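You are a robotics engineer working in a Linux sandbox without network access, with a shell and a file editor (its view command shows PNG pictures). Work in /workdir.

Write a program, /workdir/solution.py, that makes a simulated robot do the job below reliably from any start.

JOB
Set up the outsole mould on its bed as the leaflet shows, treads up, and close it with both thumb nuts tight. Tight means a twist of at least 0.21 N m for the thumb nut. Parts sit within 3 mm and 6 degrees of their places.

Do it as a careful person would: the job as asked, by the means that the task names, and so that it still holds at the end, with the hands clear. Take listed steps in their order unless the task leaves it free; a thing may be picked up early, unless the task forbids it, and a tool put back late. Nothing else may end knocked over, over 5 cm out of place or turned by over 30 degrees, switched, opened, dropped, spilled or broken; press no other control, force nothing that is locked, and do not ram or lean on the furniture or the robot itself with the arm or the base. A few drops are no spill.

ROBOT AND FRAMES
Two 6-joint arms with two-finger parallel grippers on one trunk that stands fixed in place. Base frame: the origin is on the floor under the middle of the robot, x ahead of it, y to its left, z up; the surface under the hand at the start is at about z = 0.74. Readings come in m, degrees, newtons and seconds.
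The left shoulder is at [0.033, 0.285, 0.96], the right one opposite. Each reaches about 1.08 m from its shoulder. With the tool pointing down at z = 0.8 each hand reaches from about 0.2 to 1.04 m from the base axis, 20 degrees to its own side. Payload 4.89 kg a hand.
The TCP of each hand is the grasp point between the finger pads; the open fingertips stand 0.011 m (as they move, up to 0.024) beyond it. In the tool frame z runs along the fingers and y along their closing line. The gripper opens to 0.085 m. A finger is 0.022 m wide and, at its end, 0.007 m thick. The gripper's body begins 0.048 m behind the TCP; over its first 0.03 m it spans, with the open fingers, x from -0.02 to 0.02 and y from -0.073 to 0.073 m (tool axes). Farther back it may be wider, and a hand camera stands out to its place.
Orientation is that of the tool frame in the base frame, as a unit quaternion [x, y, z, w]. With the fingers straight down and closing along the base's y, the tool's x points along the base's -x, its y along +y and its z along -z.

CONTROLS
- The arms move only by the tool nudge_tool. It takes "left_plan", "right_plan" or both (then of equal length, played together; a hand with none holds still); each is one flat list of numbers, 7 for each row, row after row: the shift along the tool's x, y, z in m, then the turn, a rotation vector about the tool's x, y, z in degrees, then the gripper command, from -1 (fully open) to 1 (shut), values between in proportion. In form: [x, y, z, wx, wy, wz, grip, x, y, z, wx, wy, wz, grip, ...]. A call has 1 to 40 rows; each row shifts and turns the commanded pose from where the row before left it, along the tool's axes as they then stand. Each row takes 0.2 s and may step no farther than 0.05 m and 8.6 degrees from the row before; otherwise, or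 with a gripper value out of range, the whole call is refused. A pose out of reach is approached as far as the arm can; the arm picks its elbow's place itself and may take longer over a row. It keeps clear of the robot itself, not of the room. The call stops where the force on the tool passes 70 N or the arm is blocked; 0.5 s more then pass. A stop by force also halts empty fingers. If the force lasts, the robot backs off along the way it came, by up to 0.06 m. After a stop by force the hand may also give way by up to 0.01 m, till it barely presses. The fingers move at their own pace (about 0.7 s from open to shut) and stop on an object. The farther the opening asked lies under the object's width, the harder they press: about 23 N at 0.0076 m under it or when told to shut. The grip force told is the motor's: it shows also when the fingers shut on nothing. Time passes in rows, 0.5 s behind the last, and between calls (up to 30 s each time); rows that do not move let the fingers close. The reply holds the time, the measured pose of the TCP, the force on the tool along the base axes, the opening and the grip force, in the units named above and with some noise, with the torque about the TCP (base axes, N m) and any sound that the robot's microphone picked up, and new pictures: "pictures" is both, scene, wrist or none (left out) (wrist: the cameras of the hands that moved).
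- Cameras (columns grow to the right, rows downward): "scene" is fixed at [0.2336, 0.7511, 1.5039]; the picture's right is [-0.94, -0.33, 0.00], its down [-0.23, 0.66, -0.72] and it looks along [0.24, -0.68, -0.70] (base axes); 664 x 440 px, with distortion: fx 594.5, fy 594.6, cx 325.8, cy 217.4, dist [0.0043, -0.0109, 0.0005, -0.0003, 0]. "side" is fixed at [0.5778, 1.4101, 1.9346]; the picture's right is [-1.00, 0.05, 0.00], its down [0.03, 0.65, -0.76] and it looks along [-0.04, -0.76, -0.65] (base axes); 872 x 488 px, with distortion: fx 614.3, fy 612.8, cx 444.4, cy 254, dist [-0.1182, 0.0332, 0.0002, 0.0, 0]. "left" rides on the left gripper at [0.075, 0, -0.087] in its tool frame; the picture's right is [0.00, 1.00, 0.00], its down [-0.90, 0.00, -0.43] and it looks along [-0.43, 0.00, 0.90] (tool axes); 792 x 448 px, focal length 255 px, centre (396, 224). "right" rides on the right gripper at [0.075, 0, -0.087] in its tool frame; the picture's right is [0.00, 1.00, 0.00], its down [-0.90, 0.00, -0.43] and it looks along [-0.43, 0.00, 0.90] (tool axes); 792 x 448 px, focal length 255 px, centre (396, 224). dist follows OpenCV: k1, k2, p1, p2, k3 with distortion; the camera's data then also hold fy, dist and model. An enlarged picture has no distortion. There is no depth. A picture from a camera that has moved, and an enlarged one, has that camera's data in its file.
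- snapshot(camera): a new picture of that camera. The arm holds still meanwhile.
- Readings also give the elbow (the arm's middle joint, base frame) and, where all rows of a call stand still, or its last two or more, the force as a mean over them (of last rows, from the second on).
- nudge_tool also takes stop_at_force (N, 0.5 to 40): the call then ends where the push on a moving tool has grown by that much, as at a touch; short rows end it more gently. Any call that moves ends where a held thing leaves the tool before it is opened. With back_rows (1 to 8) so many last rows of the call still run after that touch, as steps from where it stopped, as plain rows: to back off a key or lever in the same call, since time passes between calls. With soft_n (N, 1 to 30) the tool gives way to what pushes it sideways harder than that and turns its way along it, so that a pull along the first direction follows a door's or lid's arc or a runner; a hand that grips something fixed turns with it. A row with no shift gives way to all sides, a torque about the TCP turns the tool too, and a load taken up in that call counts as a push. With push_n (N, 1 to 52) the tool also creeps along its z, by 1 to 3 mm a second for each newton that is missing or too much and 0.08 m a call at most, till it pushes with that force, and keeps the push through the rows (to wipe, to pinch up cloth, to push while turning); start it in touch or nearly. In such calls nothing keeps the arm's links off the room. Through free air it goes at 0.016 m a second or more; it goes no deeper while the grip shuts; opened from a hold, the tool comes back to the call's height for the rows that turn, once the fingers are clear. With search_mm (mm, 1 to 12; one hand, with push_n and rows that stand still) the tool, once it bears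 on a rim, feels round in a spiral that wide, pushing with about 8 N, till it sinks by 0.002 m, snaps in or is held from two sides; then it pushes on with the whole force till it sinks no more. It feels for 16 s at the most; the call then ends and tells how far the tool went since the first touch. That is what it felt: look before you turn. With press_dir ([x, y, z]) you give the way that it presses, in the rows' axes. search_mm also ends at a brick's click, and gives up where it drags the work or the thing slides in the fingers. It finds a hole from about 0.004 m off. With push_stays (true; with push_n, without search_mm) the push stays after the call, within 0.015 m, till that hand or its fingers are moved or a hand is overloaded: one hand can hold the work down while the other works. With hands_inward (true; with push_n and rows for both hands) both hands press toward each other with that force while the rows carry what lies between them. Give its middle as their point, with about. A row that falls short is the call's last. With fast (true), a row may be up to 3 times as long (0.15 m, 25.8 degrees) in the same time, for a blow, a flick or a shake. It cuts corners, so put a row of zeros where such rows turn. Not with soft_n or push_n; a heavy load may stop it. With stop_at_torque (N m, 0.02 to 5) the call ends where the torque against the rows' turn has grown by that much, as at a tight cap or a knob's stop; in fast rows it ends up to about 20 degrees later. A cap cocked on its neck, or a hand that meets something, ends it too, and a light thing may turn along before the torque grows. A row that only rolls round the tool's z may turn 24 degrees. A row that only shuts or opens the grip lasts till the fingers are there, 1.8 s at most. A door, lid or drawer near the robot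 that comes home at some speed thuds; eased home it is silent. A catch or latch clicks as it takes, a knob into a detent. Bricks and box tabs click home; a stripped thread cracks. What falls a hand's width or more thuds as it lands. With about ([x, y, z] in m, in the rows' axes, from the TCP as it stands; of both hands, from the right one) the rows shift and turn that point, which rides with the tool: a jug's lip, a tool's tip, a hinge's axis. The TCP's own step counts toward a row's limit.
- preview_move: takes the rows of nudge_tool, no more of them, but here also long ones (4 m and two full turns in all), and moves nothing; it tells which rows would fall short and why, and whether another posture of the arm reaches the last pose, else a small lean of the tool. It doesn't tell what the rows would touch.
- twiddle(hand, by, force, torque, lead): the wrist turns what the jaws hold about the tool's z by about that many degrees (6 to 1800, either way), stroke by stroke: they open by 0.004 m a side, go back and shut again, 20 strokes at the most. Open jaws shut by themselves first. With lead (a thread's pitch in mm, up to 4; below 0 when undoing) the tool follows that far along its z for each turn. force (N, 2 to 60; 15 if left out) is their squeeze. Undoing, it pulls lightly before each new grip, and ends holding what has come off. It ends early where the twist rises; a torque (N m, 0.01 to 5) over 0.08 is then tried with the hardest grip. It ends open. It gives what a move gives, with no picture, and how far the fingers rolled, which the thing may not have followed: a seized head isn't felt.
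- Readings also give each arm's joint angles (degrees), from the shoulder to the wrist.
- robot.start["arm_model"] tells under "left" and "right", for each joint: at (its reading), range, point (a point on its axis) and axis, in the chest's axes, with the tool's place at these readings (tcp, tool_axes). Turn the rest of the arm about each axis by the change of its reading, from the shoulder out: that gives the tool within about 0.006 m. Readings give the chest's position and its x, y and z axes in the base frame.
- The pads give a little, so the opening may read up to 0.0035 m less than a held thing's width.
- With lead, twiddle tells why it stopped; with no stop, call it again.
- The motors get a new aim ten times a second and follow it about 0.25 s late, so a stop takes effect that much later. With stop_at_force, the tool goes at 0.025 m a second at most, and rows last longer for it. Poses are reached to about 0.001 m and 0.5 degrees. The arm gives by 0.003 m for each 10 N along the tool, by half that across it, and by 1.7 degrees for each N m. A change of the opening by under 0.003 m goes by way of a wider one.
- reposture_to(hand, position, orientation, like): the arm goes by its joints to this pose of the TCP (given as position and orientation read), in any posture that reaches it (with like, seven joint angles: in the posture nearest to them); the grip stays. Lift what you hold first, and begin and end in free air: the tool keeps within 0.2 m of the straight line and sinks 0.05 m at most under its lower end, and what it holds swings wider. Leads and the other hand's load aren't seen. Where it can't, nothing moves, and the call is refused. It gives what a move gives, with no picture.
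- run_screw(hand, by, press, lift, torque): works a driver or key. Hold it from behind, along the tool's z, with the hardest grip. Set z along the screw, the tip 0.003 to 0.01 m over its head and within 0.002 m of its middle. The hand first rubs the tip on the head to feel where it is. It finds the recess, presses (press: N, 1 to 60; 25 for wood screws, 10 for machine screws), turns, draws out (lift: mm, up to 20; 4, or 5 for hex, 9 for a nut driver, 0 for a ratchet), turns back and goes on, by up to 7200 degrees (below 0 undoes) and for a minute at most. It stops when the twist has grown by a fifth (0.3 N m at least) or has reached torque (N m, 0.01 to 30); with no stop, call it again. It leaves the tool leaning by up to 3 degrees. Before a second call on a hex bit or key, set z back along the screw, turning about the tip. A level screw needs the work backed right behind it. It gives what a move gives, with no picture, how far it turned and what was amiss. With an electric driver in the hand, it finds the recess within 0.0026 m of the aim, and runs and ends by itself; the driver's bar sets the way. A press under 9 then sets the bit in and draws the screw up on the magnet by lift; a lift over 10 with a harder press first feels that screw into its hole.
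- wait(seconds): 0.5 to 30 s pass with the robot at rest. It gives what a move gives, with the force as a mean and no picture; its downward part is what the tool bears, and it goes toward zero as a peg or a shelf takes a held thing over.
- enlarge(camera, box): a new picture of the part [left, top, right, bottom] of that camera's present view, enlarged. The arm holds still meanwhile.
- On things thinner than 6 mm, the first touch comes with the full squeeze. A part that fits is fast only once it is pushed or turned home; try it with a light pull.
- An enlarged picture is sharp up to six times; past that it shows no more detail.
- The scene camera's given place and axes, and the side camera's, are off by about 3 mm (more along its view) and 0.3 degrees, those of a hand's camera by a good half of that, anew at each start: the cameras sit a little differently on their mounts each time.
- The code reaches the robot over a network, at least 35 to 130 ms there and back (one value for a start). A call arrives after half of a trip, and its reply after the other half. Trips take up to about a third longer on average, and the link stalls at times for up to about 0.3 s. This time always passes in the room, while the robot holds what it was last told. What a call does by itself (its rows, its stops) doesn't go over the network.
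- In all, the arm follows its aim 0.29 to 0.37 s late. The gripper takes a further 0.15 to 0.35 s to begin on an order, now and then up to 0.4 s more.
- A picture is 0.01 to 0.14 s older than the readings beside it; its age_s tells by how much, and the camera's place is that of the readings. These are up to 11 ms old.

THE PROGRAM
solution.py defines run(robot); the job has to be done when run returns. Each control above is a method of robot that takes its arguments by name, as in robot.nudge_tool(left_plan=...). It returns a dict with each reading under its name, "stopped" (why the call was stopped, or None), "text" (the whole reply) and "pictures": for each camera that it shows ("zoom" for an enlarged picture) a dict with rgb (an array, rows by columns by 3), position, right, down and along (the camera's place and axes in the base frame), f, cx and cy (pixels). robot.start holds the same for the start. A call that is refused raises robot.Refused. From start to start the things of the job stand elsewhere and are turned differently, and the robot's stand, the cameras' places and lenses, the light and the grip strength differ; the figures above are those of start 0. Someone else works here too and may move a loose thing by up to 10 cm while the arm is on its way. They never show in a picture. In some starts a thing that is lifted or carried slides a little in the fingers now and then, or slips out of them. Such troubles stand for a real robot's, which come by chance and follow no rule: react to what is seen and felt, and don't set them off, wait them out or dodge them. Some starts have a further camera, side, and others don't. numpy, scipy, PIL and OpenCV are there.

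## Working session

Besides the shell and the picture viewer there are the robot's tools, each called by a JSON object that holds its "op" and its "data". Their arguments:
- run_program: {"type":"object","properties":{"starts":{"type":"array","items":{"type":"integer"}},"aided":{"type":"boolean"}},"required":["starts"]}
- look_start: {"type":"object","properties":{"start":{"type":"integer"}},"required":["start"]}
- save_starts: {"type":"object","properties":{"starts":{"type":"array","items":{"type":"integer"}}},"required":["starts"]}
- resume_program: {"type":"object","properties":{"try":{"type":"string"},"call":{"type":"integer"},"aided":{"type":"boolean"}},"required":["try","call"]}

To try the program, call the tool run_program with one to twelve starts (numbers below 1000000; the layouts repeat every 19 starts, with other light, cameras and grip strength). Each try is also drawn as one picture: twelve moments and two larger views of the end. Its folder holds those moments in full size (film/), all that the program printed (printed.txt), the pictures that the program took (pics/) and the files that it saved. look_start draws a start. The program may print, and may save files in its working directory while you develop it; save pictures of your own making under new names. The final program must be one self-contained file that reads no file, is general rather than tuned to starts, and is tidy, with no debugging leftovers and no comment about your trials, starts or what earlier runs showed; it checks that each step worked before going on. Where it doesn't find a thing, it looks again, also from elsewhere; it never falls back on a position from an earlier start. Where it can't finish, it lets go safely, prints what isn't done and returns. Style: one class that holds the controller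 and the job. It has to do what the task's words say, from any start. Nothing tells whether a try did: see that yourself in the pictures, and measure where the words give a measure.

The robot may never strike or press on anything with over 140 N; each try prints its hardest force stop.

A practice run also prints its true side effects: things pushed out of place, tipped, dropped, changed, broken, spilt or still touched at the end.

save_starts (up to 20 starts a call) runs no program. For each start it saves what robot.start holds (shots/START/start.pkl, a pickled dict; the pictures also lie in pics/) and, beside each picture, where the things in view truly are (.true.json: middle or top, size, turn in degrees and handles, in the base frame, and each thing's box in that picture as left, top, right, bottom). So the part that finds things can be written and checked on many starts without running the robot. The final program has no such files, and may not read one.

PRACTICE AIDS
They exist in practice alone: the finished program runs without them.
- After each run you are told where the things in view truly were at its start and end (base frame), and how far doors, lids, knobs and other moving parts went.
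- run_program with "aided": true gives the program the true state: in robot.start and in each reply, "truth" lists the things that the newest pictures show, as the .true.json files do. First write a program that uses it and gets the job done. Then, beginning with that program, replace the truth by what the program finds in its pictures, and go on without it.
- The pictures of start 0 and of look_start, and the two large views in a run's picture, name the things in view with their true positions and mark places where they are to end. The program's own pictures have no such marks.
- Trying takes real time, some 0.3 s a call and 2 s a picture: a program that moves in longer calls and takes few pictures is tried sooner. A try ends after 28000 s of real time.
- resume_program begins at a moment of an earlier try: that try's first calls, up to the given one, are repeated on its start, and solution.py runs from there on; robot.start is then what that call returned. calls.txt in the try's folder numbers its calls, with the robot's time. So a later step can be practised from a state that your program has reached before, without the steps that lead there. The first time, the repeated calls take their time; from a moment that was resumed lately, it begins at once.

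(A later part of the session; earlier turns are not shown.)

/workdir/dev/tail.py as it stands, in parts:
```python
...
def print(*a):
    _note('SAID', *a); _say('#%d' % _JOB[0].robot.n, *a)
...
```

{"op": "run_program", "data": {"starts": [1020,1021,1022,1023,1024,1025,1026,1027,1028,1029]}}

```text
start 1020: the program ran to its end; ended at 1167 s after 406 calls; force stops 0; side effects: none; picture: runs/024_start1020/film.png
truly, at the start (base frame, m): heel tread insert middle [0.72, -0.138, 0.748], turned -96.0 degrees; arch tread insert middle [0.462, -0.452, 0.748], turned 31.0 degrees; toe tread insert middle [0.579, -0.519, 0.748], turned 122.0 degrees; size button middle [0.334, -0.113, 0.75], turned -178.0 degrees; guide pin middle [0.687, -0.363, 0.763], turned 29.0 degrees; guide pin middle [0.404, -0.124, 0.763], turned 130.0 degrees; guide pin middle [0.334, -0.192, 0.763], turned -170.0 degrees; guide pin middle [0.457, -0.165, 0.763], turned 136.0 degrees; side ring middle [0.399, 0.196, 0.75], turned 41.0 degrees; side ring middle [0.773, 0.432, 0.75], turned 176.0 degrees; mould lid middle [0.773, 0.226, 0.757], turned -179.0 degrees; sprue bush middle [0.511, -0.333, 0.749], turned 161.0 degrees; thumb nut middle [0.662, -0.496, 0.748], turned -90.0 degrees; thumb nut middle [0.464, -0.071, 0.748], turned 22.0 degrees; trial outsole middle [0.866, -0.389, 0.744], turned -4.0 degrees; trial outsole middle [0.866, -0.489, 0.744], turned 5.0 degrees
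truly, at the end (base frame, m): heel tread insert middle [0.57, 0.056, 0.767], turned -90.0 degrees; size button middle [0.57, 0.0, 0.769], turned 175.0 degrees; guide pin middle [0.523, -0.078, 0.776], turned 59.0 degrees; guide pin middle [0.523, 0.078, 0.776], turned 115.0 degrees; guide pin middle [0.617, -0.078, 0.776], turned 145.0 degrees; guide pin middle [0.617, 0.078, 0.776], turned 148.0 degrees; side ring middle [0.539, 0.0, 0.775], turned -90.0 degrees; side ring middle [0.601, 0.001, 0.775], turned -90.0 degrees; mould lid middle [0.57, 0.0, 0.801], turned -90.0 degrees; sprue bush middle [0.57, 0.059, 0.795], turned -168.0 degrees; thumb nut middle [0.57, -0.118, 0.8], turned -57.0 degrees; thumb nut middle [0.57, 0.118, 0.8], turned 12.0 degrees; heel pod middle [0.495, 0.58, 0.747], turned -90.0 degrees; light module middle [0.565, 0.565, 0.747], turned -82.0 degrees; heel pod middle [0.5, 0.64, 0.747], turned -90.0 degrees; forefoot pod middle [0.565, 0.635, 0.747], turned -90.0 degrees
The mould is set up and closed.

start 1021: the program ran to its end; ended at 1130 s after 384 calls; force stops 0; side effects: none; picture: runs/024_start1021/film.png
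truly, at the start (base frame, m): heel tread insert middle [0.465, -0.105, 0.748], turned -105.0 degrees; arch tread insert middle [0.512, -0.371, 0.748], turned 125.0 degrees; toe tread insert middle [0.447, -0.492, 0.748], turned -171.0 degrees; size button middle [0.747, -0.125, 0.75], turned 13.0 degrees; guide pin middle [0.685, -0.203, 0.763], turned 91.0 degrees; guide pin middle [0.726, -0.386, 0.763], turned -15.0 degrees; guide pin middle [0.766, -0.429, 0.763], turned 14.0 degrees; guide pin middle [0.464, -0.173, 0.763], turned 60.0 degrees; side ring middle [0.462, 0.258, 0.75], turned 82.0 degrees; side ring middle [0.661, 0.255, 0.75], turned -84.0 degrees; mould lid middle [0.846, 0.321, 0.757], turned -122.0 degrees; sprue bush middle [0.644, -0.548, 0.749], turned 144.0 degrees; thumb nut middle [0.518, -0.256, 0.748], turned -77.0 degrees; thumb nut middle [0.605, -0.226, 0.748], turned 116.0 degrees
truly, at the end (base frame, m): heel tread insert middle [0.62, 0.006, 0.767], turned -90.0 degrees; arch tread insert middle [0.62, -0.05, 0.767], turned -90.0 degrees; toe tread insert middle [0.621, -0.106, 0.767], turned -90.0 degrees; size button middle [0.62, -0.051, 0.769], turned 10.0 degrees; guide pin middle [0.573, -0.128, 0.776], turned 14.0 degrees; guide pin middle [0.667, -0.128, 0.776], turned -13.0 degrees; guide pin middle [0.573, 0.028, 0.776], turned 30.0 degrees; guide pin middle [0.667, 0.028, 0.776], turned 76.0 degrees; side ring middle [0.59, -0.05, 0.775], turned -90.0 degrees; side ring middle [0.652, -0.05, 0.775], turned -90.0 degrees; mould lid middle [0.621, -0.05, 0.801], turned -90.0 degrees; sprue bush middle [0.621, 0.01, 0.795], turned -111.0 degrees; thumb nut middle [0.62, 0.068, 0.8], turned -100.0 degrees; thumb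 nut middle [0.62, -0.168, 0.8], turned -167.0 degrees; heel pod middle [0.545, 0.53, 0.747], turned -90.0 degrees; heel pod middle [0.55, 0.59, 0.747], turned -90.0 degrees
The mould is set up and closed.

start 1022: the program ran to its end; ended at 1238 s after 433 calls; force stops 0; side effects: none; picture: runs/024_start1022/film.png
truly, at the start (base frame, m): heel tread insert middle [0.459, -0.017, 0.748], turned 178.0 degrees; arch tread insert middle [0.573, -0.493, 0.748], turned 48.0 degrees; toe tread insert middle [0.317, -0.225, 0.748], turned 134.0 degrees; size button middle [0.729, -0.098, 0.75], turned -152.0 degrees; guide pin middle [0.331, -0.374, 0.763], turned -164.0 degrees; guide pin middle [0.724, 0.037, 0.763], turned -35.0 degrees; guide pin middle [0.708, -0.187, 0.763], turned -67.0 degrees; guide pin middle [0.746, -0.337, 0.763], turned -149.0 degrees; side ring middle [0.361, 0.126, 0.75], turned 46.0 degrees; side ring middle [0.574, 0.278, 0.75], turned 66.0 degrees; mould lid middle [0.764, 0.319, 0.757], turned -93.0 degrees; sprue bush middle [0.534, -0.406, 0.749], turned -106.0 degrees; thumb nut middle [0.558, -0.286, 0.748], turned 168.0 degrees; thumb nut middle [0.486, -0.199, 0.748], turned 18.0 degrees; trial outsole middle [0.865, -0.389, 0.744], turned -4.0 degrees; trial outsole middle [0.865, -0.489, 0.744], turned 5.0 degrees
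truly, at the end (base frame, m): heel tread insert middle [0.57, 0.055, 0.767], turned -90.0 degrees; arch tread insert middle [0.571, 0.001, 0.767], turned -90.0 degrees; toe tread insert middle [0.571, -0.055, 0.767], turned -90.0 degrees; size button middle [0.571, 0.001, 0.769], turned -139.0 degrees; guide pin middle [0.523, 0.078, 0.776], turned -153.0 degrees; guide pin middle [0.617, 0.078, 0.776], turned -35.0 degrees; guide pin middle [0.617, -0.078, 0.776], turned -99.0 degrees; guide pin middle [0.523, -0.078, 0.776], turned -119.0 degrees; side ring middle [0.539, -0.001, 0.775], turned -90.0 degrees; side ring middle [0.601, 0.0, 0.775], turned -90.0 degrees; mould lid middle [0.571, 0.0, 0.801], turned -90.0 degrees; sprue bush middle [0.571, 0.06, 0.795], turned -61.0 degrees; thumb nut middle [0.57, 0.118, 0.8], turned 180.0 degrees; thumb nut middle [0.57, -0.118, 0.8], turned -42.0 degrees; heel pod middle [0.495, 0.58, 0.747], turned -90.0 degrees; light module middle [0.565, 0.565, 0.747], turned -82.0 degrees
Looking again: the blue side ring slipped out of the fingers.
The mould is set up and closed.

start 1023: the program ran to its end; ended at 1188 s after 378 calls; force stops 0; side effects: none; picture: runs/024_start1023/film.png
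truly, at the start (base frame, m): heel tread insert middle [0.81, -0.505, 0.748], turned 131.0 degrees; arch tread insert middle [0.631, -0.428, 0.748], turned 20.0 degrees; toe tread insert middle [0.575, -0.302, 0.748], turned -73.0 degrees; size button middle [0.478, -0.23, 0.75], turned -146.0 degrees; guide pin middle [0.518, -0.144, 0.763], turned -68.0 degrees; guide pin middle [0.43, -0.326, 0.763], turned 123.0 degrees; guide pin middle [0.787, -0.389, 0.763], turned 178.0 degrees; guide pin middle [0.823, -0.302, 0.763], turned 132.0 degrees; side ring middle [0.549, 0.19, 0.75], turned 107.0 degrees; side ring middle [0.68, 0.149, 0.75], turned -101.0 degrees; mould lid middle [0.855, 0.222, 0.757], turned -71.0 degrees; sprue bush middle [0.611, -0.579, 0.749], turned -11.0 degrees; thumb nut middle [0.651, -0.328, 0.748], turned -159.0 degrees; thumb nut middle [0.463, -0.504, 0.748], turned 161.0 degrees
truly, at the end (base frame, m): heel tread insert middle [0.67, -0.044, 0.767], turned -90.0 degrees; arch tread insert middle [0.671, -0.099, 0.767], turned -90.0 degrees; toe tread insert middle [0.671, -0.156, 0.767], turned -90.0 degrees; size button middle [0.67, -0.1, 0.769], turned -131.0 degrees; guide pin middle [0.717, -0.178, 0.776], turned -111.0 degrees; guide pin middle [0.623, -0.022, 0.776], turned 139.0 degrees; guide pin middle [0.623, -0.178, 0.776], turned -152.0 degrees; guide pin middle [0.717, -0.022, 0.776], turned 146.0 degrees; side ring middle [0.639, -0.1, 0.775], turned -90.0 degrees; side ring middle [0.702, -0.101, 0.775], turned -90.0 degrees; mould lid middle [0.671, -0.1, 0.801], turned -90.0 degrees; sprue bush middle [0.672, -0.041, 0.795], turned 65.0 degrees; thumb nut middle [0.67, -0.218, 0.8], turned 151.0 degrees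; thumb nut middle [0.67, 0.018, 0.8], turned -163.0 degrees; heel pod middle [0.595, 0.48, 0.747], turned -90.0 degrees; heel pod middle [0.6, 0.54, 0.747], turned -90.0 degrees
The mould is set up and closed.

start 1024: the program ran to its end; ended at 1130 s after 391 calls; force stops 0; side effects: none; picture: runs/024_start1024/film.png
truly, at the start (base frame, m): heel tread insert middle [0.483, -0.239, 0.748], turned 16.0 degrees; arch tread insert middle [0.331, -0.272, 0.748], turned 5.0 degrees; toe tread insert middle [0.426, -0.427, 0.748], turned -52.0 degrees; size button middle [0.569, -0.359, 0.75], turned -64.0 degrees; guide pin middle [0.47, -0.072, 0.746], turned 107.0 degrees; guide pin middle [0.392, -0.025, 0.763], turned 58.0 degrees; guide pin middle [0.668, -0.225, 0.763], turned -140.0 degrees; guide pin middle [0.702, -0.544, 0.763], turned -20.0 degrees; side ring middle [0.383, 0.309, 0.75], turned 110.0 degrees; side ring middle [0.524, 0.228, 0.75], turned -94.0 degrees; mould lid middle [0.799, 0.271, 0.757], turned -128.0 degrees; sprue bush middle [0.696, -0.088, 0.749], turned -43.0 degrees; thumb nut middle [0.398, -0.12, 0.748], turned 163.0 degrees; thumb nut middle [0.655, -0.381, 0.748], turned -157.0 degrees; leaflet middle [0.853, -0.119, 0.873], turned -98.0 degrees; trial outsole middle [0.865, -0.439, 0.744], turned -4.0 degrees
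truly, at the end (base frame, m): heel tread insert middle [0.57, 0.005, 0.767], turned -89.0 degrees; arch tread insert middle [0.57, -0.05, 0.767], turned -90.0 degrees; toe tread insert middle [0.571, -0.106, 0.767], turned -90.0 degrees; size button middle [0.57, -0.051, 0.769], turned -31.0 degrees; guide pin middle [0.523, -0.128, 0.776], turned 92.0 degrees; guide pin middle [0.617, 0.029, 0.776], turned 57.0 degrees; guide pin middle [0.617, -0.128, 0.776], turned -169.0 degrees; guide pin middle [0.523, 0.028, 0.776], turned 85.0 degrees; side ring middle [0.539, -0.05, 0.775], turned -90.0 degrees; side ring middle [0.602, -0.05, 0.775], turned -90.0 degrees; mould lid middle [0.57, -0.049, 0.801], turned -90.0 degrees; sprue bush middle [0.569, 0.011, 0.795], turned -43.0 degrees; thumb nut middle [0.57, 0.068, 0.8], turned 137.0 degrees; thumb nut middle [0.57, -0.168, 0.8], turned -165.0 degrees; heel pod middle [0.495, 0.53, 0.747], turned -90.0 degrees; heel pod middle [0.5, 0.59, 0.747], turned -90.0 degrees
The mould is set up and closed.

start 1025: the program ran to its end; ended at 1325 s after 445 calls; force stops 0; side effects: none; picture: runs/024_start1025/film.png
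truly, at the start (base frame, m): heel tread insert middle [0.76, -0.519, 0.748], turned 19.0 degrees; arch tread insert middle [0.382, -0.319, 0.748], turned -55.0 degrees; toe tread insert middle [0.553, -0.515, 0.748], turned 153.0 degrees; size button middle [0.71, -0.058, 0.75], turned 100.0 degrees; guide pin middle [0.471, 0.02, 0.763], turned -165.0 degrees; guide pin middle [0.648, -0.202, 0.763], turned 55.0 degrees; guide pin middle [0.608, -0.329, 0.763], turned -29.0 degrees; guide pin middle [0.548, -0.385, 0.763], turned -30.0 degrees; side ring middle [0.443, 0.141, 0.75], turned -9.0 degrees; side ring middle [0.635, 0.218, 0.75], turned -81.0 degrees; mould lid middle [0.865, 0.256, 0.757], turned 114.0 degrees; sprue bush middle [0.556, -0.281, 0.749], turned 102.0 degrees; thumb nut middle [0.756, -0.02, 0.748], turned -162.0 degrees; thumb nut middle [0.768, -0.234, 0.748], turned 0.0 degrees; leaflet middle [0.907, -0.14, 0.873], turned -90.0 degrees; trial outsole middle [0.915, -0.439, 0.744], turned -4.0 degrees
truly, at the end (base frame, m): heel tread insert middle [0.62, 0.005, 0.767], turned -90.0 degrees; toe tread insert middle [0.621, -0.105, 0.767], turned -90.0 degrees; size button middle [0.62, -0.05, 0.769], turned 119.0 degrees; guide pin middle [0.667, -0.128, 0.776], turned 134.0 degrees; guide pin middle [0.573, -0.128, 0.776], turned -20.0 degrees; guide pin middle [0.573, 0.028, 0.776], turned -29.0 degrees; guide pin middle [0.667, 0.028, 0.776], turned 15.0 degrees; side ring middle [0.589, -0.051, 0.775], turned -90.0 degrees; side ring middle [0.651, -0.05, 0.775], turned -90.0 degrees; mould lid middle [0.62, -0.051, 0.801], turned -90.0 degrees; sprue bush middle [0.62, 0.009, 0.795], turned 117.0 degrees; thumb nut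 middle [0.62, 0.068, 0.8], turned -168.0 degrees; thumb nut middle [0.62, -0.168, 0.8], turned -36.0 degrees; heel pod middle [0.545, 0.53, 0.747], turned -90.0 degrees; heel pod middle [0.55, 0.59, 0.747], turned -90.0 degrees; light module middle [0.615, 0.515, 0.747], turned -82.0 degrees
Looking again: the toe insert is not between the fingers.
The mould is set up and closed.

start 1026: the program ran to its end; ended at 1146 s after 379 calls; force stops 0; side effects: none; picture: runs/024_start1026/film.png
truly, at the start (base frame, m): heel tread insert middle [0.383, -0.089, 0.748], turned -128.0 degrees; arch tread insert middle [0.529, -0.3, 0.748], turned -95.0 degrees; toe tread insert middle [0.374, -0.45, 0.748], turned -14.0 degrees; size button middle [0.719, -0.097, 0.75], turned 171.0 degrees; guide pin middle [0.484, -0.039, 0.763], turned 42.0 degrees; guide pin middle [0.665, -0.321, 0.763], turned 28.0 degrees; guide pin middle [0.68, -0.379, 0.763], turned 44.0 degrees; guide pin middle [0.733, -0.25, 0.763], turned -146.0 degrees; side ring middle [0.352, 0.132, 0.75], turned 139.0 degrees; side ring middle [0.59, 0.259, 0.75], turned -120.0 degrees; mould lid middle [0.789, 0.318, 0.757], turned 103.0 degrees; sprue bush middle [0.418, -0.2, 0.749], turned 7.0 degrees; thumb nut middle [0.682, -0.191, 0.748], turned -12.0 degrees; thumb nut middle [0.448, -0.266, 0.748], turned 47.0 degrees; trial outsole middle [0.865, -0.389, 0.744], turned -4.0 degrees; trial outsole middle [0.865, -0.489, 0.744], turned 5.0 degrees
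truly, at the end (base frame, m): heel tread insert middle [0.571, 0.056, 0.767], turned -90.0 degrees; arch tread insert middle [0.571, 0.001, 0.767], turned -90.0 degrees; toe tread insert middle [0.571, -0.056, 0.767], turned -90.0 degrees; size button middle [0.571, 0.001, 0.769], turned -176.0 degrees; guide pin middle [0.523, -0.078, 0.776], turned 72.0 degrees; guide pin middle [0.617, -0.078, 0.776], turned 13.0 degrees; guide pin middle [0.523, 0.078, 0.776], turned 76.0 degrees; guide pin middle [0.617, 0.078, 0.776], turned -117.0 degrees; side ring middle [0.539, 0.0, 0.775], turned -90.0 degrees; side ring middle [0.602, 0.0, 0.775], turned -90.0 degrees; mould lid middle [0.57, 0.0, 0.801], turned -90.0 degrees; sprue bush middle [0.57, 0.06, 0.795], turned 22.0 degrees; thumb nut middle [0.57, -0.118, 0.8], turned -36.0 degrees; thumb nut middle [0.57, 0.118, 0.8], turned 33.0 degrees; heel pod middle [0.495, 0.58, 0.747], turned -90.0 degrees; light module middle [0.565, 0.565, 0.747], turned -82.0 degrees
The mould is set up and closed.

start 1027: the program ran to its end; ended at 1692 s after 515 calls; force stops 0; side effects: none; picture: runs/024_start1027/film.png
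truly, at the start (base frame, m): heel tread insert middle [0.561, -0.146, 0.748], turned 91.0 degrees; arch tread insert middle [0.635, -0.332, 0.748], turned 97.0 degrees; toe tread insert middle [0.898, -0.336, 0.748], turned 15.0 degrees; size button middle [0.879, -0.424, 0.75], turned 88.0 degrees; guide pin middle [0.688, -0.037, 0.763], turned -156.0 degrees; guide pin middle [0.612, -0.194, 0.763], turned -13.0 degrees; guide pin middle [0.829, -0.178, 0.763], turned 25.0 degrees; guide pin middle [0.905, -0.211, 0.763], turned -166.0 degrees; side ring middle [0.548, 0.105, 0.75], turned 45.0 degrees; side ring middle [0.782, 0.345, 0.75], turned -99.0 degrees; mould lid middle [0.994, 0.316, 0.757], turned 136.0 degrees; sprue bush middle [0.722, -0.488, 0.749], turned 122.0 degrees; thumb nut middle [0.692, -0.435, 0.748], turned -146.0 degrees; thumb nut middle [0.913, -0.119, 0.748], turned 95.0 degrees
truly, at the end (base frame, m): heel tread insert middle [0.77, 0.056, 0.767], turned -90.0 degrees; arch tread insert middle [0.77, 0.001, 0.767], turned -90.0 degrees; toe tread insert middle [0.771, -0.055, 0.767], turned -90.0 degrees; size button middle [0.77, 0.0, 0.769], turned 139.0 degrees; guide pin middle [0.723, -0.078, 0.776], turned -141.0 degrees; guide pin middle [0.817, 0.078, 0.776], turned 33.0 degrees; guide pin middle [0.723, 0.078, 0.776], turned 10.0 degrees; guide pin middle [0.817, -0.078, 0.776], turned 164.0 degrees; side ring middle [0.739, 0.0, 0.775], turned -90.0 degrees; side ring middle [0.801, 0.0, 0.775], turned -90.0 degrees; mould lid middle [0.77, 0.001, 0.801], turned -90.0 degrees; sprue bush middle [0.77, 0.06, 0.795], turned -133.0 degrees; thumb nut middle [0.77, -0.118, 0.8], turned -129.0 degrees; thumb nut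 middle [0.77, 0.118, 0.8], turned 58.0 degrees
Looking again: the thumb nuts do not get tight.
The mould is set up and closed.

start 1028: the program ran to its end; ended at 1287 s after 446 calls; force stops 0; side effects: none; picture: runs/024_start1028/film.png
truly, at the start (base frame, m): heel tread insert middle [0.755, -0.278, 0.748], turned -148.0 degrees; arch tread insert middle [0.746, -0.452, 0.748], turned -103.0 degrees; toe tread insert middle [0.518, -0.415, 0.748], turned 153.0 degrees; size button middle [0.612, -0.308, 0.75], turned -113.0 degrees; guide pin middle [0.527, -0.135, 0.763], turned -7.0 degrees; guide pin middle [0.487, -0.009, 0.763], turned -175.0 degrees; guide pin middle [0.524, 0.05, 0.763], turned -49.0 degrees; guide pin middle [0.502, -0.196, 0.763], turned -165.0 degrees; side ring middle [0.407, 0.287, 0.75], turned -98.0 degrees; side ring middle [0.761, 0.198, 0.75], turned -91.0 degrees; mould lid middle [0.908, 0.353, 0.757], turned 76.0 degrees; sprue bush middle [0.754, -0.17, 0.749], turned 76.0 degrees; thumb nut middle [0.543, -0.334, 0.748], turned -7.0 degrees; thumb nut middle [0.405, -0.091, 0.748], turned -39.0 degrees; leaflet middle [0.92, -0.072, 0.873], turned -92.0 degrees; arch support middle [0.695, 0.555, 0.747], turned -97.0 degrees
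truly, at the end (base frame, m): heel tread insert middle [0.62, 0.056, 0.767], turned -90.0 degrees; arch tread insert middle [0.621, 0.001, 0.767], turned -90.0 degrees; toe tread insert middle [0.621, -0.055, 0.767], turned -90.0 degrees; size button middle [0.621, 0.002, 0.769], turned -84.0 degrees; guide pin middle [0.573, -0.078, 0.776], turned 9.0 degrees; guide pin middle [0.667, 0.078, 0.776], turned -175.0 degrees; guide pin middle [0.573, 0.078, 0.776], turned -34.0 degrees; guide pin middle [0.667, -0.078, 0.776], turned 166.0 degrees; side ring middle [0.589, 0.0, 0.775], turned -90.0 degrees; side ring middle [0.651, 0.0, 0.775], turned -90.0 degrees; mould lid middle [0.619, 0.0, 0.801], turned -90.0 degrees; sprue bush middle [0.619, 0.061, 0.795], turned 91.0 degrees; thumb nut middle [0.62, -0.118, 0.8], turned -43.0 degrees; thumb nut middle [0.62, 0.118, 0.8], turned -64.0 degrees; heel pod middle [0.545, 0.58, 0.747], turned -90.0 degrees; heel pod middle [0.55, 0.64, 0.747], turned -90.0 degrees
Looking again: the toe insert is not between the fingers.
The mould is set up and closed.

start 1029: the program ran to its end; ended at 1169 s after 435 calls; force stops 0; side effects: none; picture: runs/024_start1029/film.png
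truly, at the start (base frame, m): heel tread insert middle [0.775, 0.038, 0.748], turned -109.0 degrees; arch tread insert middle [0.538, -0.219, 0.748], turned 9.0 degrees; toe tread insert middle [0.743, -0.303, 0.748], turned 45.0 degrees; size button middle [0.614, -0.231, 0.75], turned -83.0 degrees; guide pin middle [0.799, -0.422, 0.763], turned 157.0 degrees; guide pin middle [0.733, -0.131, 0.763], turned -120.0 degrees; guide pin middle [0.697, -0.474, 0.763], turned 17.0 degrees; guide pin middle [0.767, -0.234, 0.763], turned -70.0 degrees; side ring middle [0.457, 0.195, 0.75], turned 144.0 degrees; side ring middle [0.697, 0.279, 0.75], turned -103.0 degrees; mould lid middle [0.839, 0.324, 0.757], turned -90.0 degrees; sprue bush middle [0.509, -0.148, 0.749], turned -67.0 degrees; thumb nut middle [0.44, -0.058, 0.748], turned -61.0 degrees; thumb nut middle [0.504, -0.5, 0.748], turned 97.0 degrees; arch support middle [0.695, 0.555, 0.747], turned -97.0 degrees; light module middle [0.615, 0.565, 0.747], turned -82.0 degrees
truly, at the end (base frame, m): heel tread insert middle [0.62, 0.056, 0.767], turned -90.0 degrees; arch tread insert middle [0.62, 0.002, 0.767], turned -90.0 degrees; toe tread insert middle [0.621, -0.055, 0.767], turned -90.0 degrees; size button middle [0.62, 0.002, 0.769], turned -48.0 degrees; guide pin middle [0.573, 0.078, 0.776], turned 97.0 degrees; guide pin middle [0.667, 0.078, 0.776], turned -105.0 degrees; guide pin middle [0.573, -0.078, 0.776], turned 107.0 degrees; guide pin middle [0.667, -0.078, 0.776], turned -85.0 degrees; side ring middle [0.589, 0.0, 0.775], turned -90.0 degrees; side ring middle [0.651, 0.0, 0.775], turned -90.0 degrees; mould lid middle [0.62, 0.001, 0.801], turned -90.0 degrees; sprue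 bush middle [0.62, 0.061, 0.795], turned -51.0 degrees; thumb nut middle [0.62, 0.118, 0.8], turned -76.0 degrees; thumb nut middle [0.62, -0.118, 0.8], turned 100.0 degrees; heel pod middle [0.545, 0.58, 0.747], turned -90.0 degrees; heel pod middle [0.55, 0.64, 0.747], turned -90.0 degrees
Looking again: the sprue bush is not between the fingers.
The mould is set up and closed.
```

```bash
cd /workdir; md5sum solution.py; wc -l solution.py; ls runs | tail -15; cat dev/t51.py; cat dev/t50.py
```

```text
9333302b201b994abe0de873ffa77dea  solution.py
1536 solution.py
023_start1015
023_start1016
023_start1017
023_start1018
023_start1019
024_start1020
024_start1021
024_start1022
024_start1023
024_start1024
024_start1025
024_start1026
024_start1027
024_start1028
024_start1029
"""unaided tries: find the review pictures before the lid, measure the inner parts against the bed in them"""
from util import *
import sys,re
from PIL import Image
ims=[]
for run in sys.argv[2:]:
    calls=[l.split()[-1] for l in open(f'/workdir/runs/{run}/calls.txt')]
    P=sorted(glob.glob(f'/workdir/runs/{run}/pics/*zoom.png'))
    def V(p):
        j=json.load(open(p[:-3]+'json')); j['rgb']=np.array(Image.open(p).convert('RGB')); v=mkview(j); v.things=[]; v.name=p[-12:-9]; return v
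    tw=calls.index('twiddle')
    # bed from the first picture
    v0=V(P[0]); gs=[fit([v0],BED,g,spread_of((20,20,5),(0.01,0.01,30)),reaches=WIDE) for g in candidates([v0],BED,pose((0,0,TABLE)),(0.35,-0.35,1.0,0.35),3)]
    bed=max(gs,key=lambda g:agreement([v0],BED,g))
    cal=[V(p) for p in P[1:15]]
    for v in cal: v.hand='left'
    cal=[v for v in cal]
    half=[k for k in range(1,14) if int(cal[k].name)-int(cal[k-1].name)>2]
    for v in cal[half[0]:]: v.hand='right'
    bed,mounts=calibrate(cal,bed)
    best=None
    for p in P[::-1]:
        if int(p[-12:-9])>tw: continue
        v=V(p); sc=[]
        for h in SIDE:
            v.camera=v.tool@mounts[h]
            sc.append((min(agreement([v],s.shape,fit([v],s.shape,bed@s.pose)) for s in SEATS[:3]),h))
        if max(sc)[0]>0.5:
            v.camera=v.tool@mounts[max(sc)[1]]; best=(best or [])+[v]
            if len(best)==3: break
    txt=[]
    for s in SEATS[:4]:
        m=fit(best,s.shape,bed@s.pose,SEATED); d=(inverse(bed)@m)[:3,3]-s.pose[:3,3]
        d=apply(inverse(bed),middle(s.shape,m))-middle(s.shape,s.pose)
        txt.append('%s %s'%(s.shape.name[:4],np.round(d*1e3,1)))
    print(run[-4:],[v.name for v in best],*txt,flush=True); ims.append(best[1].rgb[...,::-1])
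sheet(ims,int(sys.argv[1]),scale=0.45)
"""sheet of the first review picture (before the lid) and the last picture of each unaided try"""
import sys,glob,cv2,re,numpy as np,json
out=[]
for run in sys.argv[1:]:
    calls=[l.split()[-1] for l in open(f'/workdir/runs/{run}/calls.txt')]
    P=sorted(glob.glob(f'/workdir/runs/{run}/pics/*zoom.png'))
    J=[json.load(open(p[:-3]+'json')) for p in P]
    # triples of consecutive whole-bed views: nudge, enlarge x3 with nothing else
    last=P[-2]; end=np.array(J[-2]['position'])
    c=[p for p,j in zip(P[:-3],J) if abs(j['f']/J[-2]['f']-1)<0.25 and abs(j['position'][2]-end[2])<0.004]
    print(run,[re.search(r'(\d+)_zoom',p)[1] for p in c])
    out+=[cv2.imread(c[-1] if c else last),cv2.imread(last)]
ims=[cv2.resize(i,(475,269),interpolation=cv2.INTER_AREA) for i in out]
while len(ims)%4: ims.append(ims[0]*0)
cv2.imwrite('/tmp/a.png',np.vstack([np.hstack(ims[i:i+4]) for i in range(0,len(ims),4)]))
```

```bash
cd /workdir/dev; export PYTHONPATH=.:$PYTHONPATH; OMP_NUM_THREADS=1 timeout 550 python3 t51.py 4 $(cd ../runs; ls -d 024_*)
```

```text
1020 ['312', '310', '308'] heel [-0.1  1.7  0.4] toe  [-0.1  1.8  0.3] arch [0.7 1.2 0.3] size [0.7 1.4 0.3]
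1021 ['288', '286', '284'] heel [-1.9  0.8  1. ] toe  [-0.1  0.5  0.6] arch [0.5 0.6 0.9] size [0.4 0.4 1.5]
1022 ['354', '352', '350'] heel [ 0.6 -1.4 -0. ] toe  [ 0.1 -1.5  0.3] arch [ 0.1 -1.   0.4] size [ 0.3 -0.4 -0.3]
1023 ['279', '277', '275'] heel [-0.3 -0.3  0.2] toe  [ 0.8 -0.4  1.1] arch [0.3 0.2 0.7] size [0.6 0.2 0.1]
1024 ['307', '305', '303'] heel [ 1.7 -0.8 -2.3] toe  [-0.5 -1.9  1.7] arch [ 0.6 -1.7  1.3] size [ 1.8 -0.6 -2.9]
1025 ['354', '352', '350'] heel [-1.8 -0.1  0.7] toe  [-1.7  0.5  0.7] arch [-1.5  0.3  0.7] size [-1.4  0.2  0.4]
1026 ['281', '279', '277'] heel [-0.   0.9  0.8] toe  [0.6 0.4 0.6] arch [0.1 0.5 0.8] size [0.6 0.6 0.6]
1027 ['293', '291', '289'] heel [-0.2 -0.1  0.6] toe  [0.3 0.9 0.1] arch [ 0.7 -0.2  0.5] size [ 1.  -0.  -0.4]
1028 ['367', '365', '363'] heel [ 1.6 -0.8 -3.8] toe  [ 3.7  0.6 -2.9] arch [ 2.6  0.3 -3.4] size [ 1.1  0.1 -3. ]
1029 ['286', '284', '282'] heel [-0.1 -1.1  1. ] toe  [ 0.2 -0.7  0.9] arch [-0.6 -1.2  1. ] size [-0.5 -1.3  0.7]
```

View /tmp/a.png

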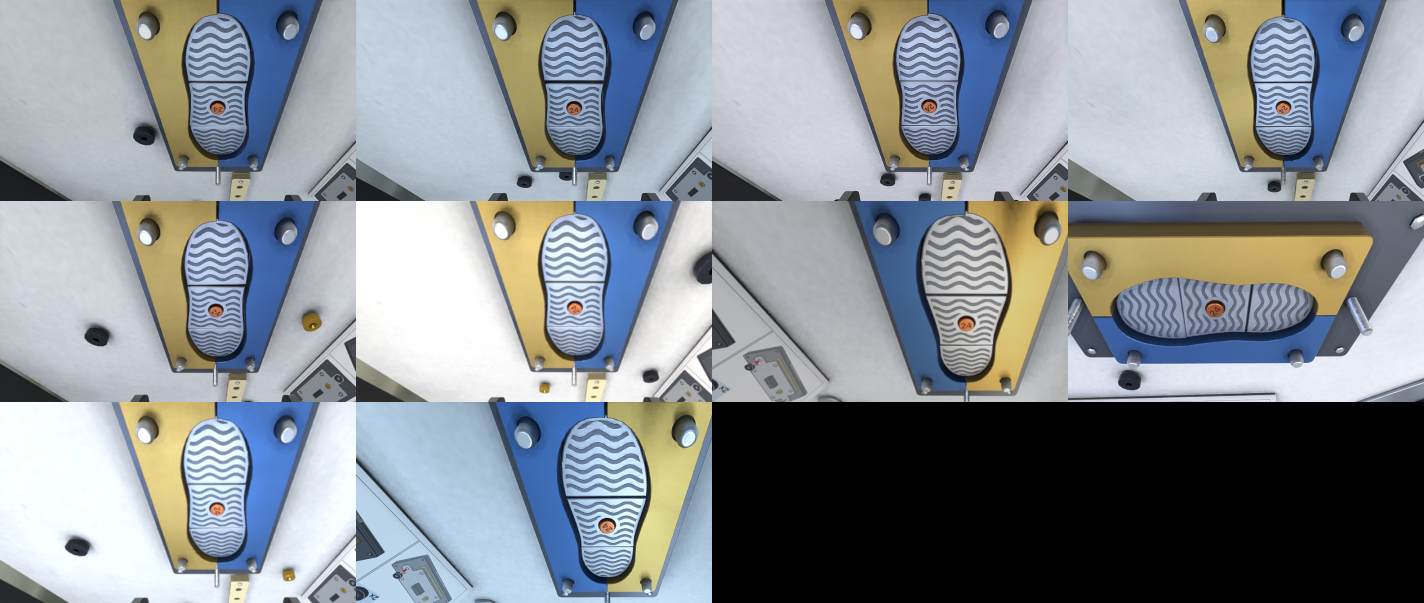

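```bash
cd /workdir; python3 - <<'E'
import glob,cv2,numpy as np
ims=[]
for r in sorted(glob.glob('runs/024_*')):
    P=sorted(glob.glob(r+'/pics/*zoom.png'))
    i=cv2.resize(cv2.imread(P[-2]),(475,269),interpolation=cv2.INTER_AREA)
    cv2.putText(i,r[-4:],(5,20),0,0.7,(0,0,255),2); ims.append(i)
while len(ims)%4: ims.append(ims[0]*0)
cv2.imwrite('/tmp/b.png',np.vstack([np.hstack(ims[i:i+4]) for i in range(0,len(ims),4)]))
E
for r in runs/024_*; do echo "== $r"; cat $r/printed.txt; done; ls runs/024_start1020; grep -n -i "button" solution.py | head -30; ps aux | grep python | grep -v grep | head
```

```text
== runs/024_start1020
The mould is set up and closed.
== runs/024_start1021
The mould is set up and closed.
== runs/024_start1022
Looking again: the blue side ring slipped out of the fingers.
The mould is set up and closed.
== runs/024_start1023
The mould is set up and closed.
== runs/024_start1024
The mould is set up and closed.
== runs/024_start1025
Looking again: the toe insert is not between the fingers.
The mould is set up and closed.
== runs/024_start1026
The mould is set up and closed.
== runs/024_start1027
Looking again: the thumb nuts do not get tight.
The mould is set up and closed.
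== runs/024_start1028
Looking again: the toe insert is not between the fingers.
The mould is set up and closed.
== runs/024_start1029
Looking again: the sprue bush is not between the fingers.
The mould is set up and closed.
calls.txt
film
film.png
pics
printed.txt
solution.py
139:    return rows[(depth > 3) & (np.hypot(*(rows[:, :2] - BUTTON_HOLE).T) > 12.5)]
227:BUTTON_HOLE, SPRUE_HOLE = (-0.9, 0), (-60, 0)
232:                   [circle(8.6, *BUTTON_HOLE)])
237:BUTTON = make_round("size button", [(7.5, 0, 19)], [rim(circle(7.4), 18.6), rim(circle(7.4), 0.7, -1)],
266:          make_seat(BUTTON, BUTTON_HOLE, BED_TOP - POCKET, entry=16, drop=7, on=ARCH)]
739:    """Inserts have ribs on their top and the button its number; below, they are blank. Above 0 if the views
741:    radii = (1, 2, 3, 4) if shape is BUTTON else (13, 16, 19) if shape in INSERTS else ()
758:    """Tells the ends of a plain cylinder apart: a button's top has the number, a pin's is the higher one."""
759:    wrong = top_evidence(views, shape, matrix) < 0 if shape is BUTTON else shape is PIN and lean_of(matrix) > 90
```

View /tmp/b.png

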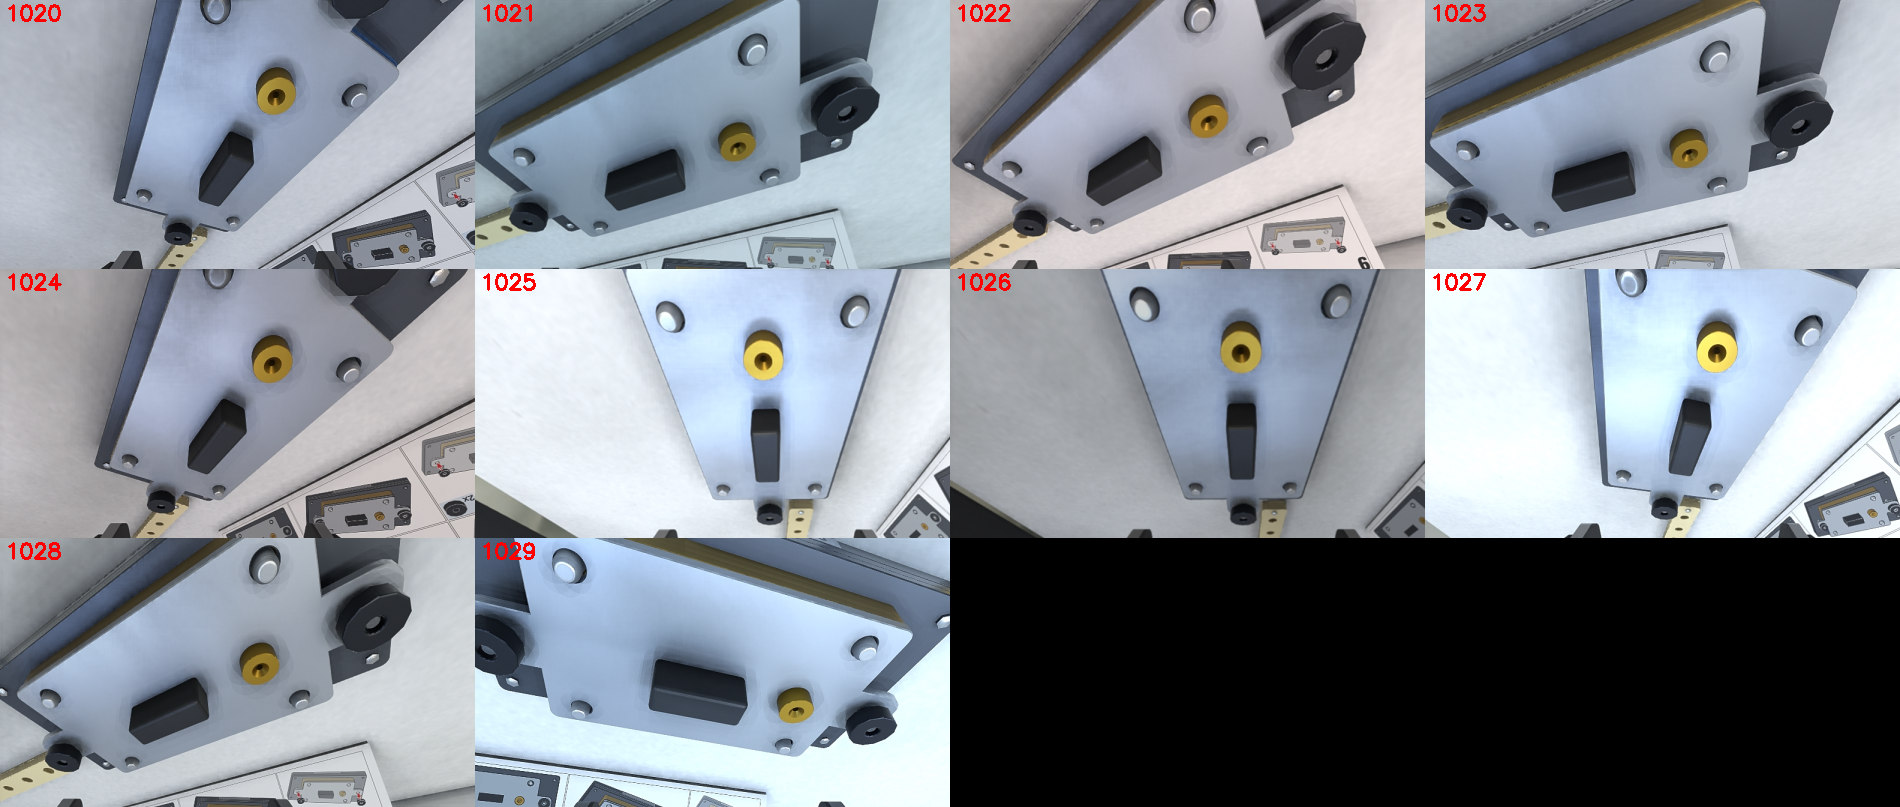

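```bash
cd /workdir; md5sum solution.py runs/024_*/solution.py; python3 -c "import ast;ast.parse(open('solution.py').read());print('parses')"; grep -n -E "open\(|truth|pickle|imwrite" solution.py; grep -n -E "^(import|from|class|def run)" solution.py
```

```text
9333302b201b994abe0de873ffa77dea  solution.py
9333302b201b994abe0de873ffa77dea  runs/024_start1020/solution.py
9333302b201b994abe0de873ffa77dea  runs/024_start1021/solution.py
9333302b201b994abe0de873ffa77dea  runs/024_start1022/solution.py
9333302b201b994abe0de873ffa77dea  runs/024_start1023/solution.py
9333302b201b994abe0de873ffa77dea  runs/024_start1024/solution.py
9333302b201b994abe0de873ffa77dea  runs/024_start1025/solution.py
9333302b201b994abe0de873ffa77dea  runs/024_start1026/solution.py
9333302b201b994abe0de873ffa77dea  runs/024_start1027/solution.py
9333302b201b994abe0de873ffa77dea  runs/024_start1028/solution.py
9333302b201b994abe0de873ffa77dea  runs/024_start1029/solution.py
parses
7:import re
8:from collections import Counter
9:from contextlib import suppress
10:from functools import lru_cache
11:from itertools import compress, islice, product
12:from types import SimpleNamespace as Record
14:import cv2
15:import numpy as np
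16:from scipy.fft import fft2, ifft2
17:from scipy.interpolate import splev, splprep
18:from scipy.optimize import linprog
19:from scipy.spatial.transform import Rotation
857:class MouldSetter:
1535:def run(robot):
```

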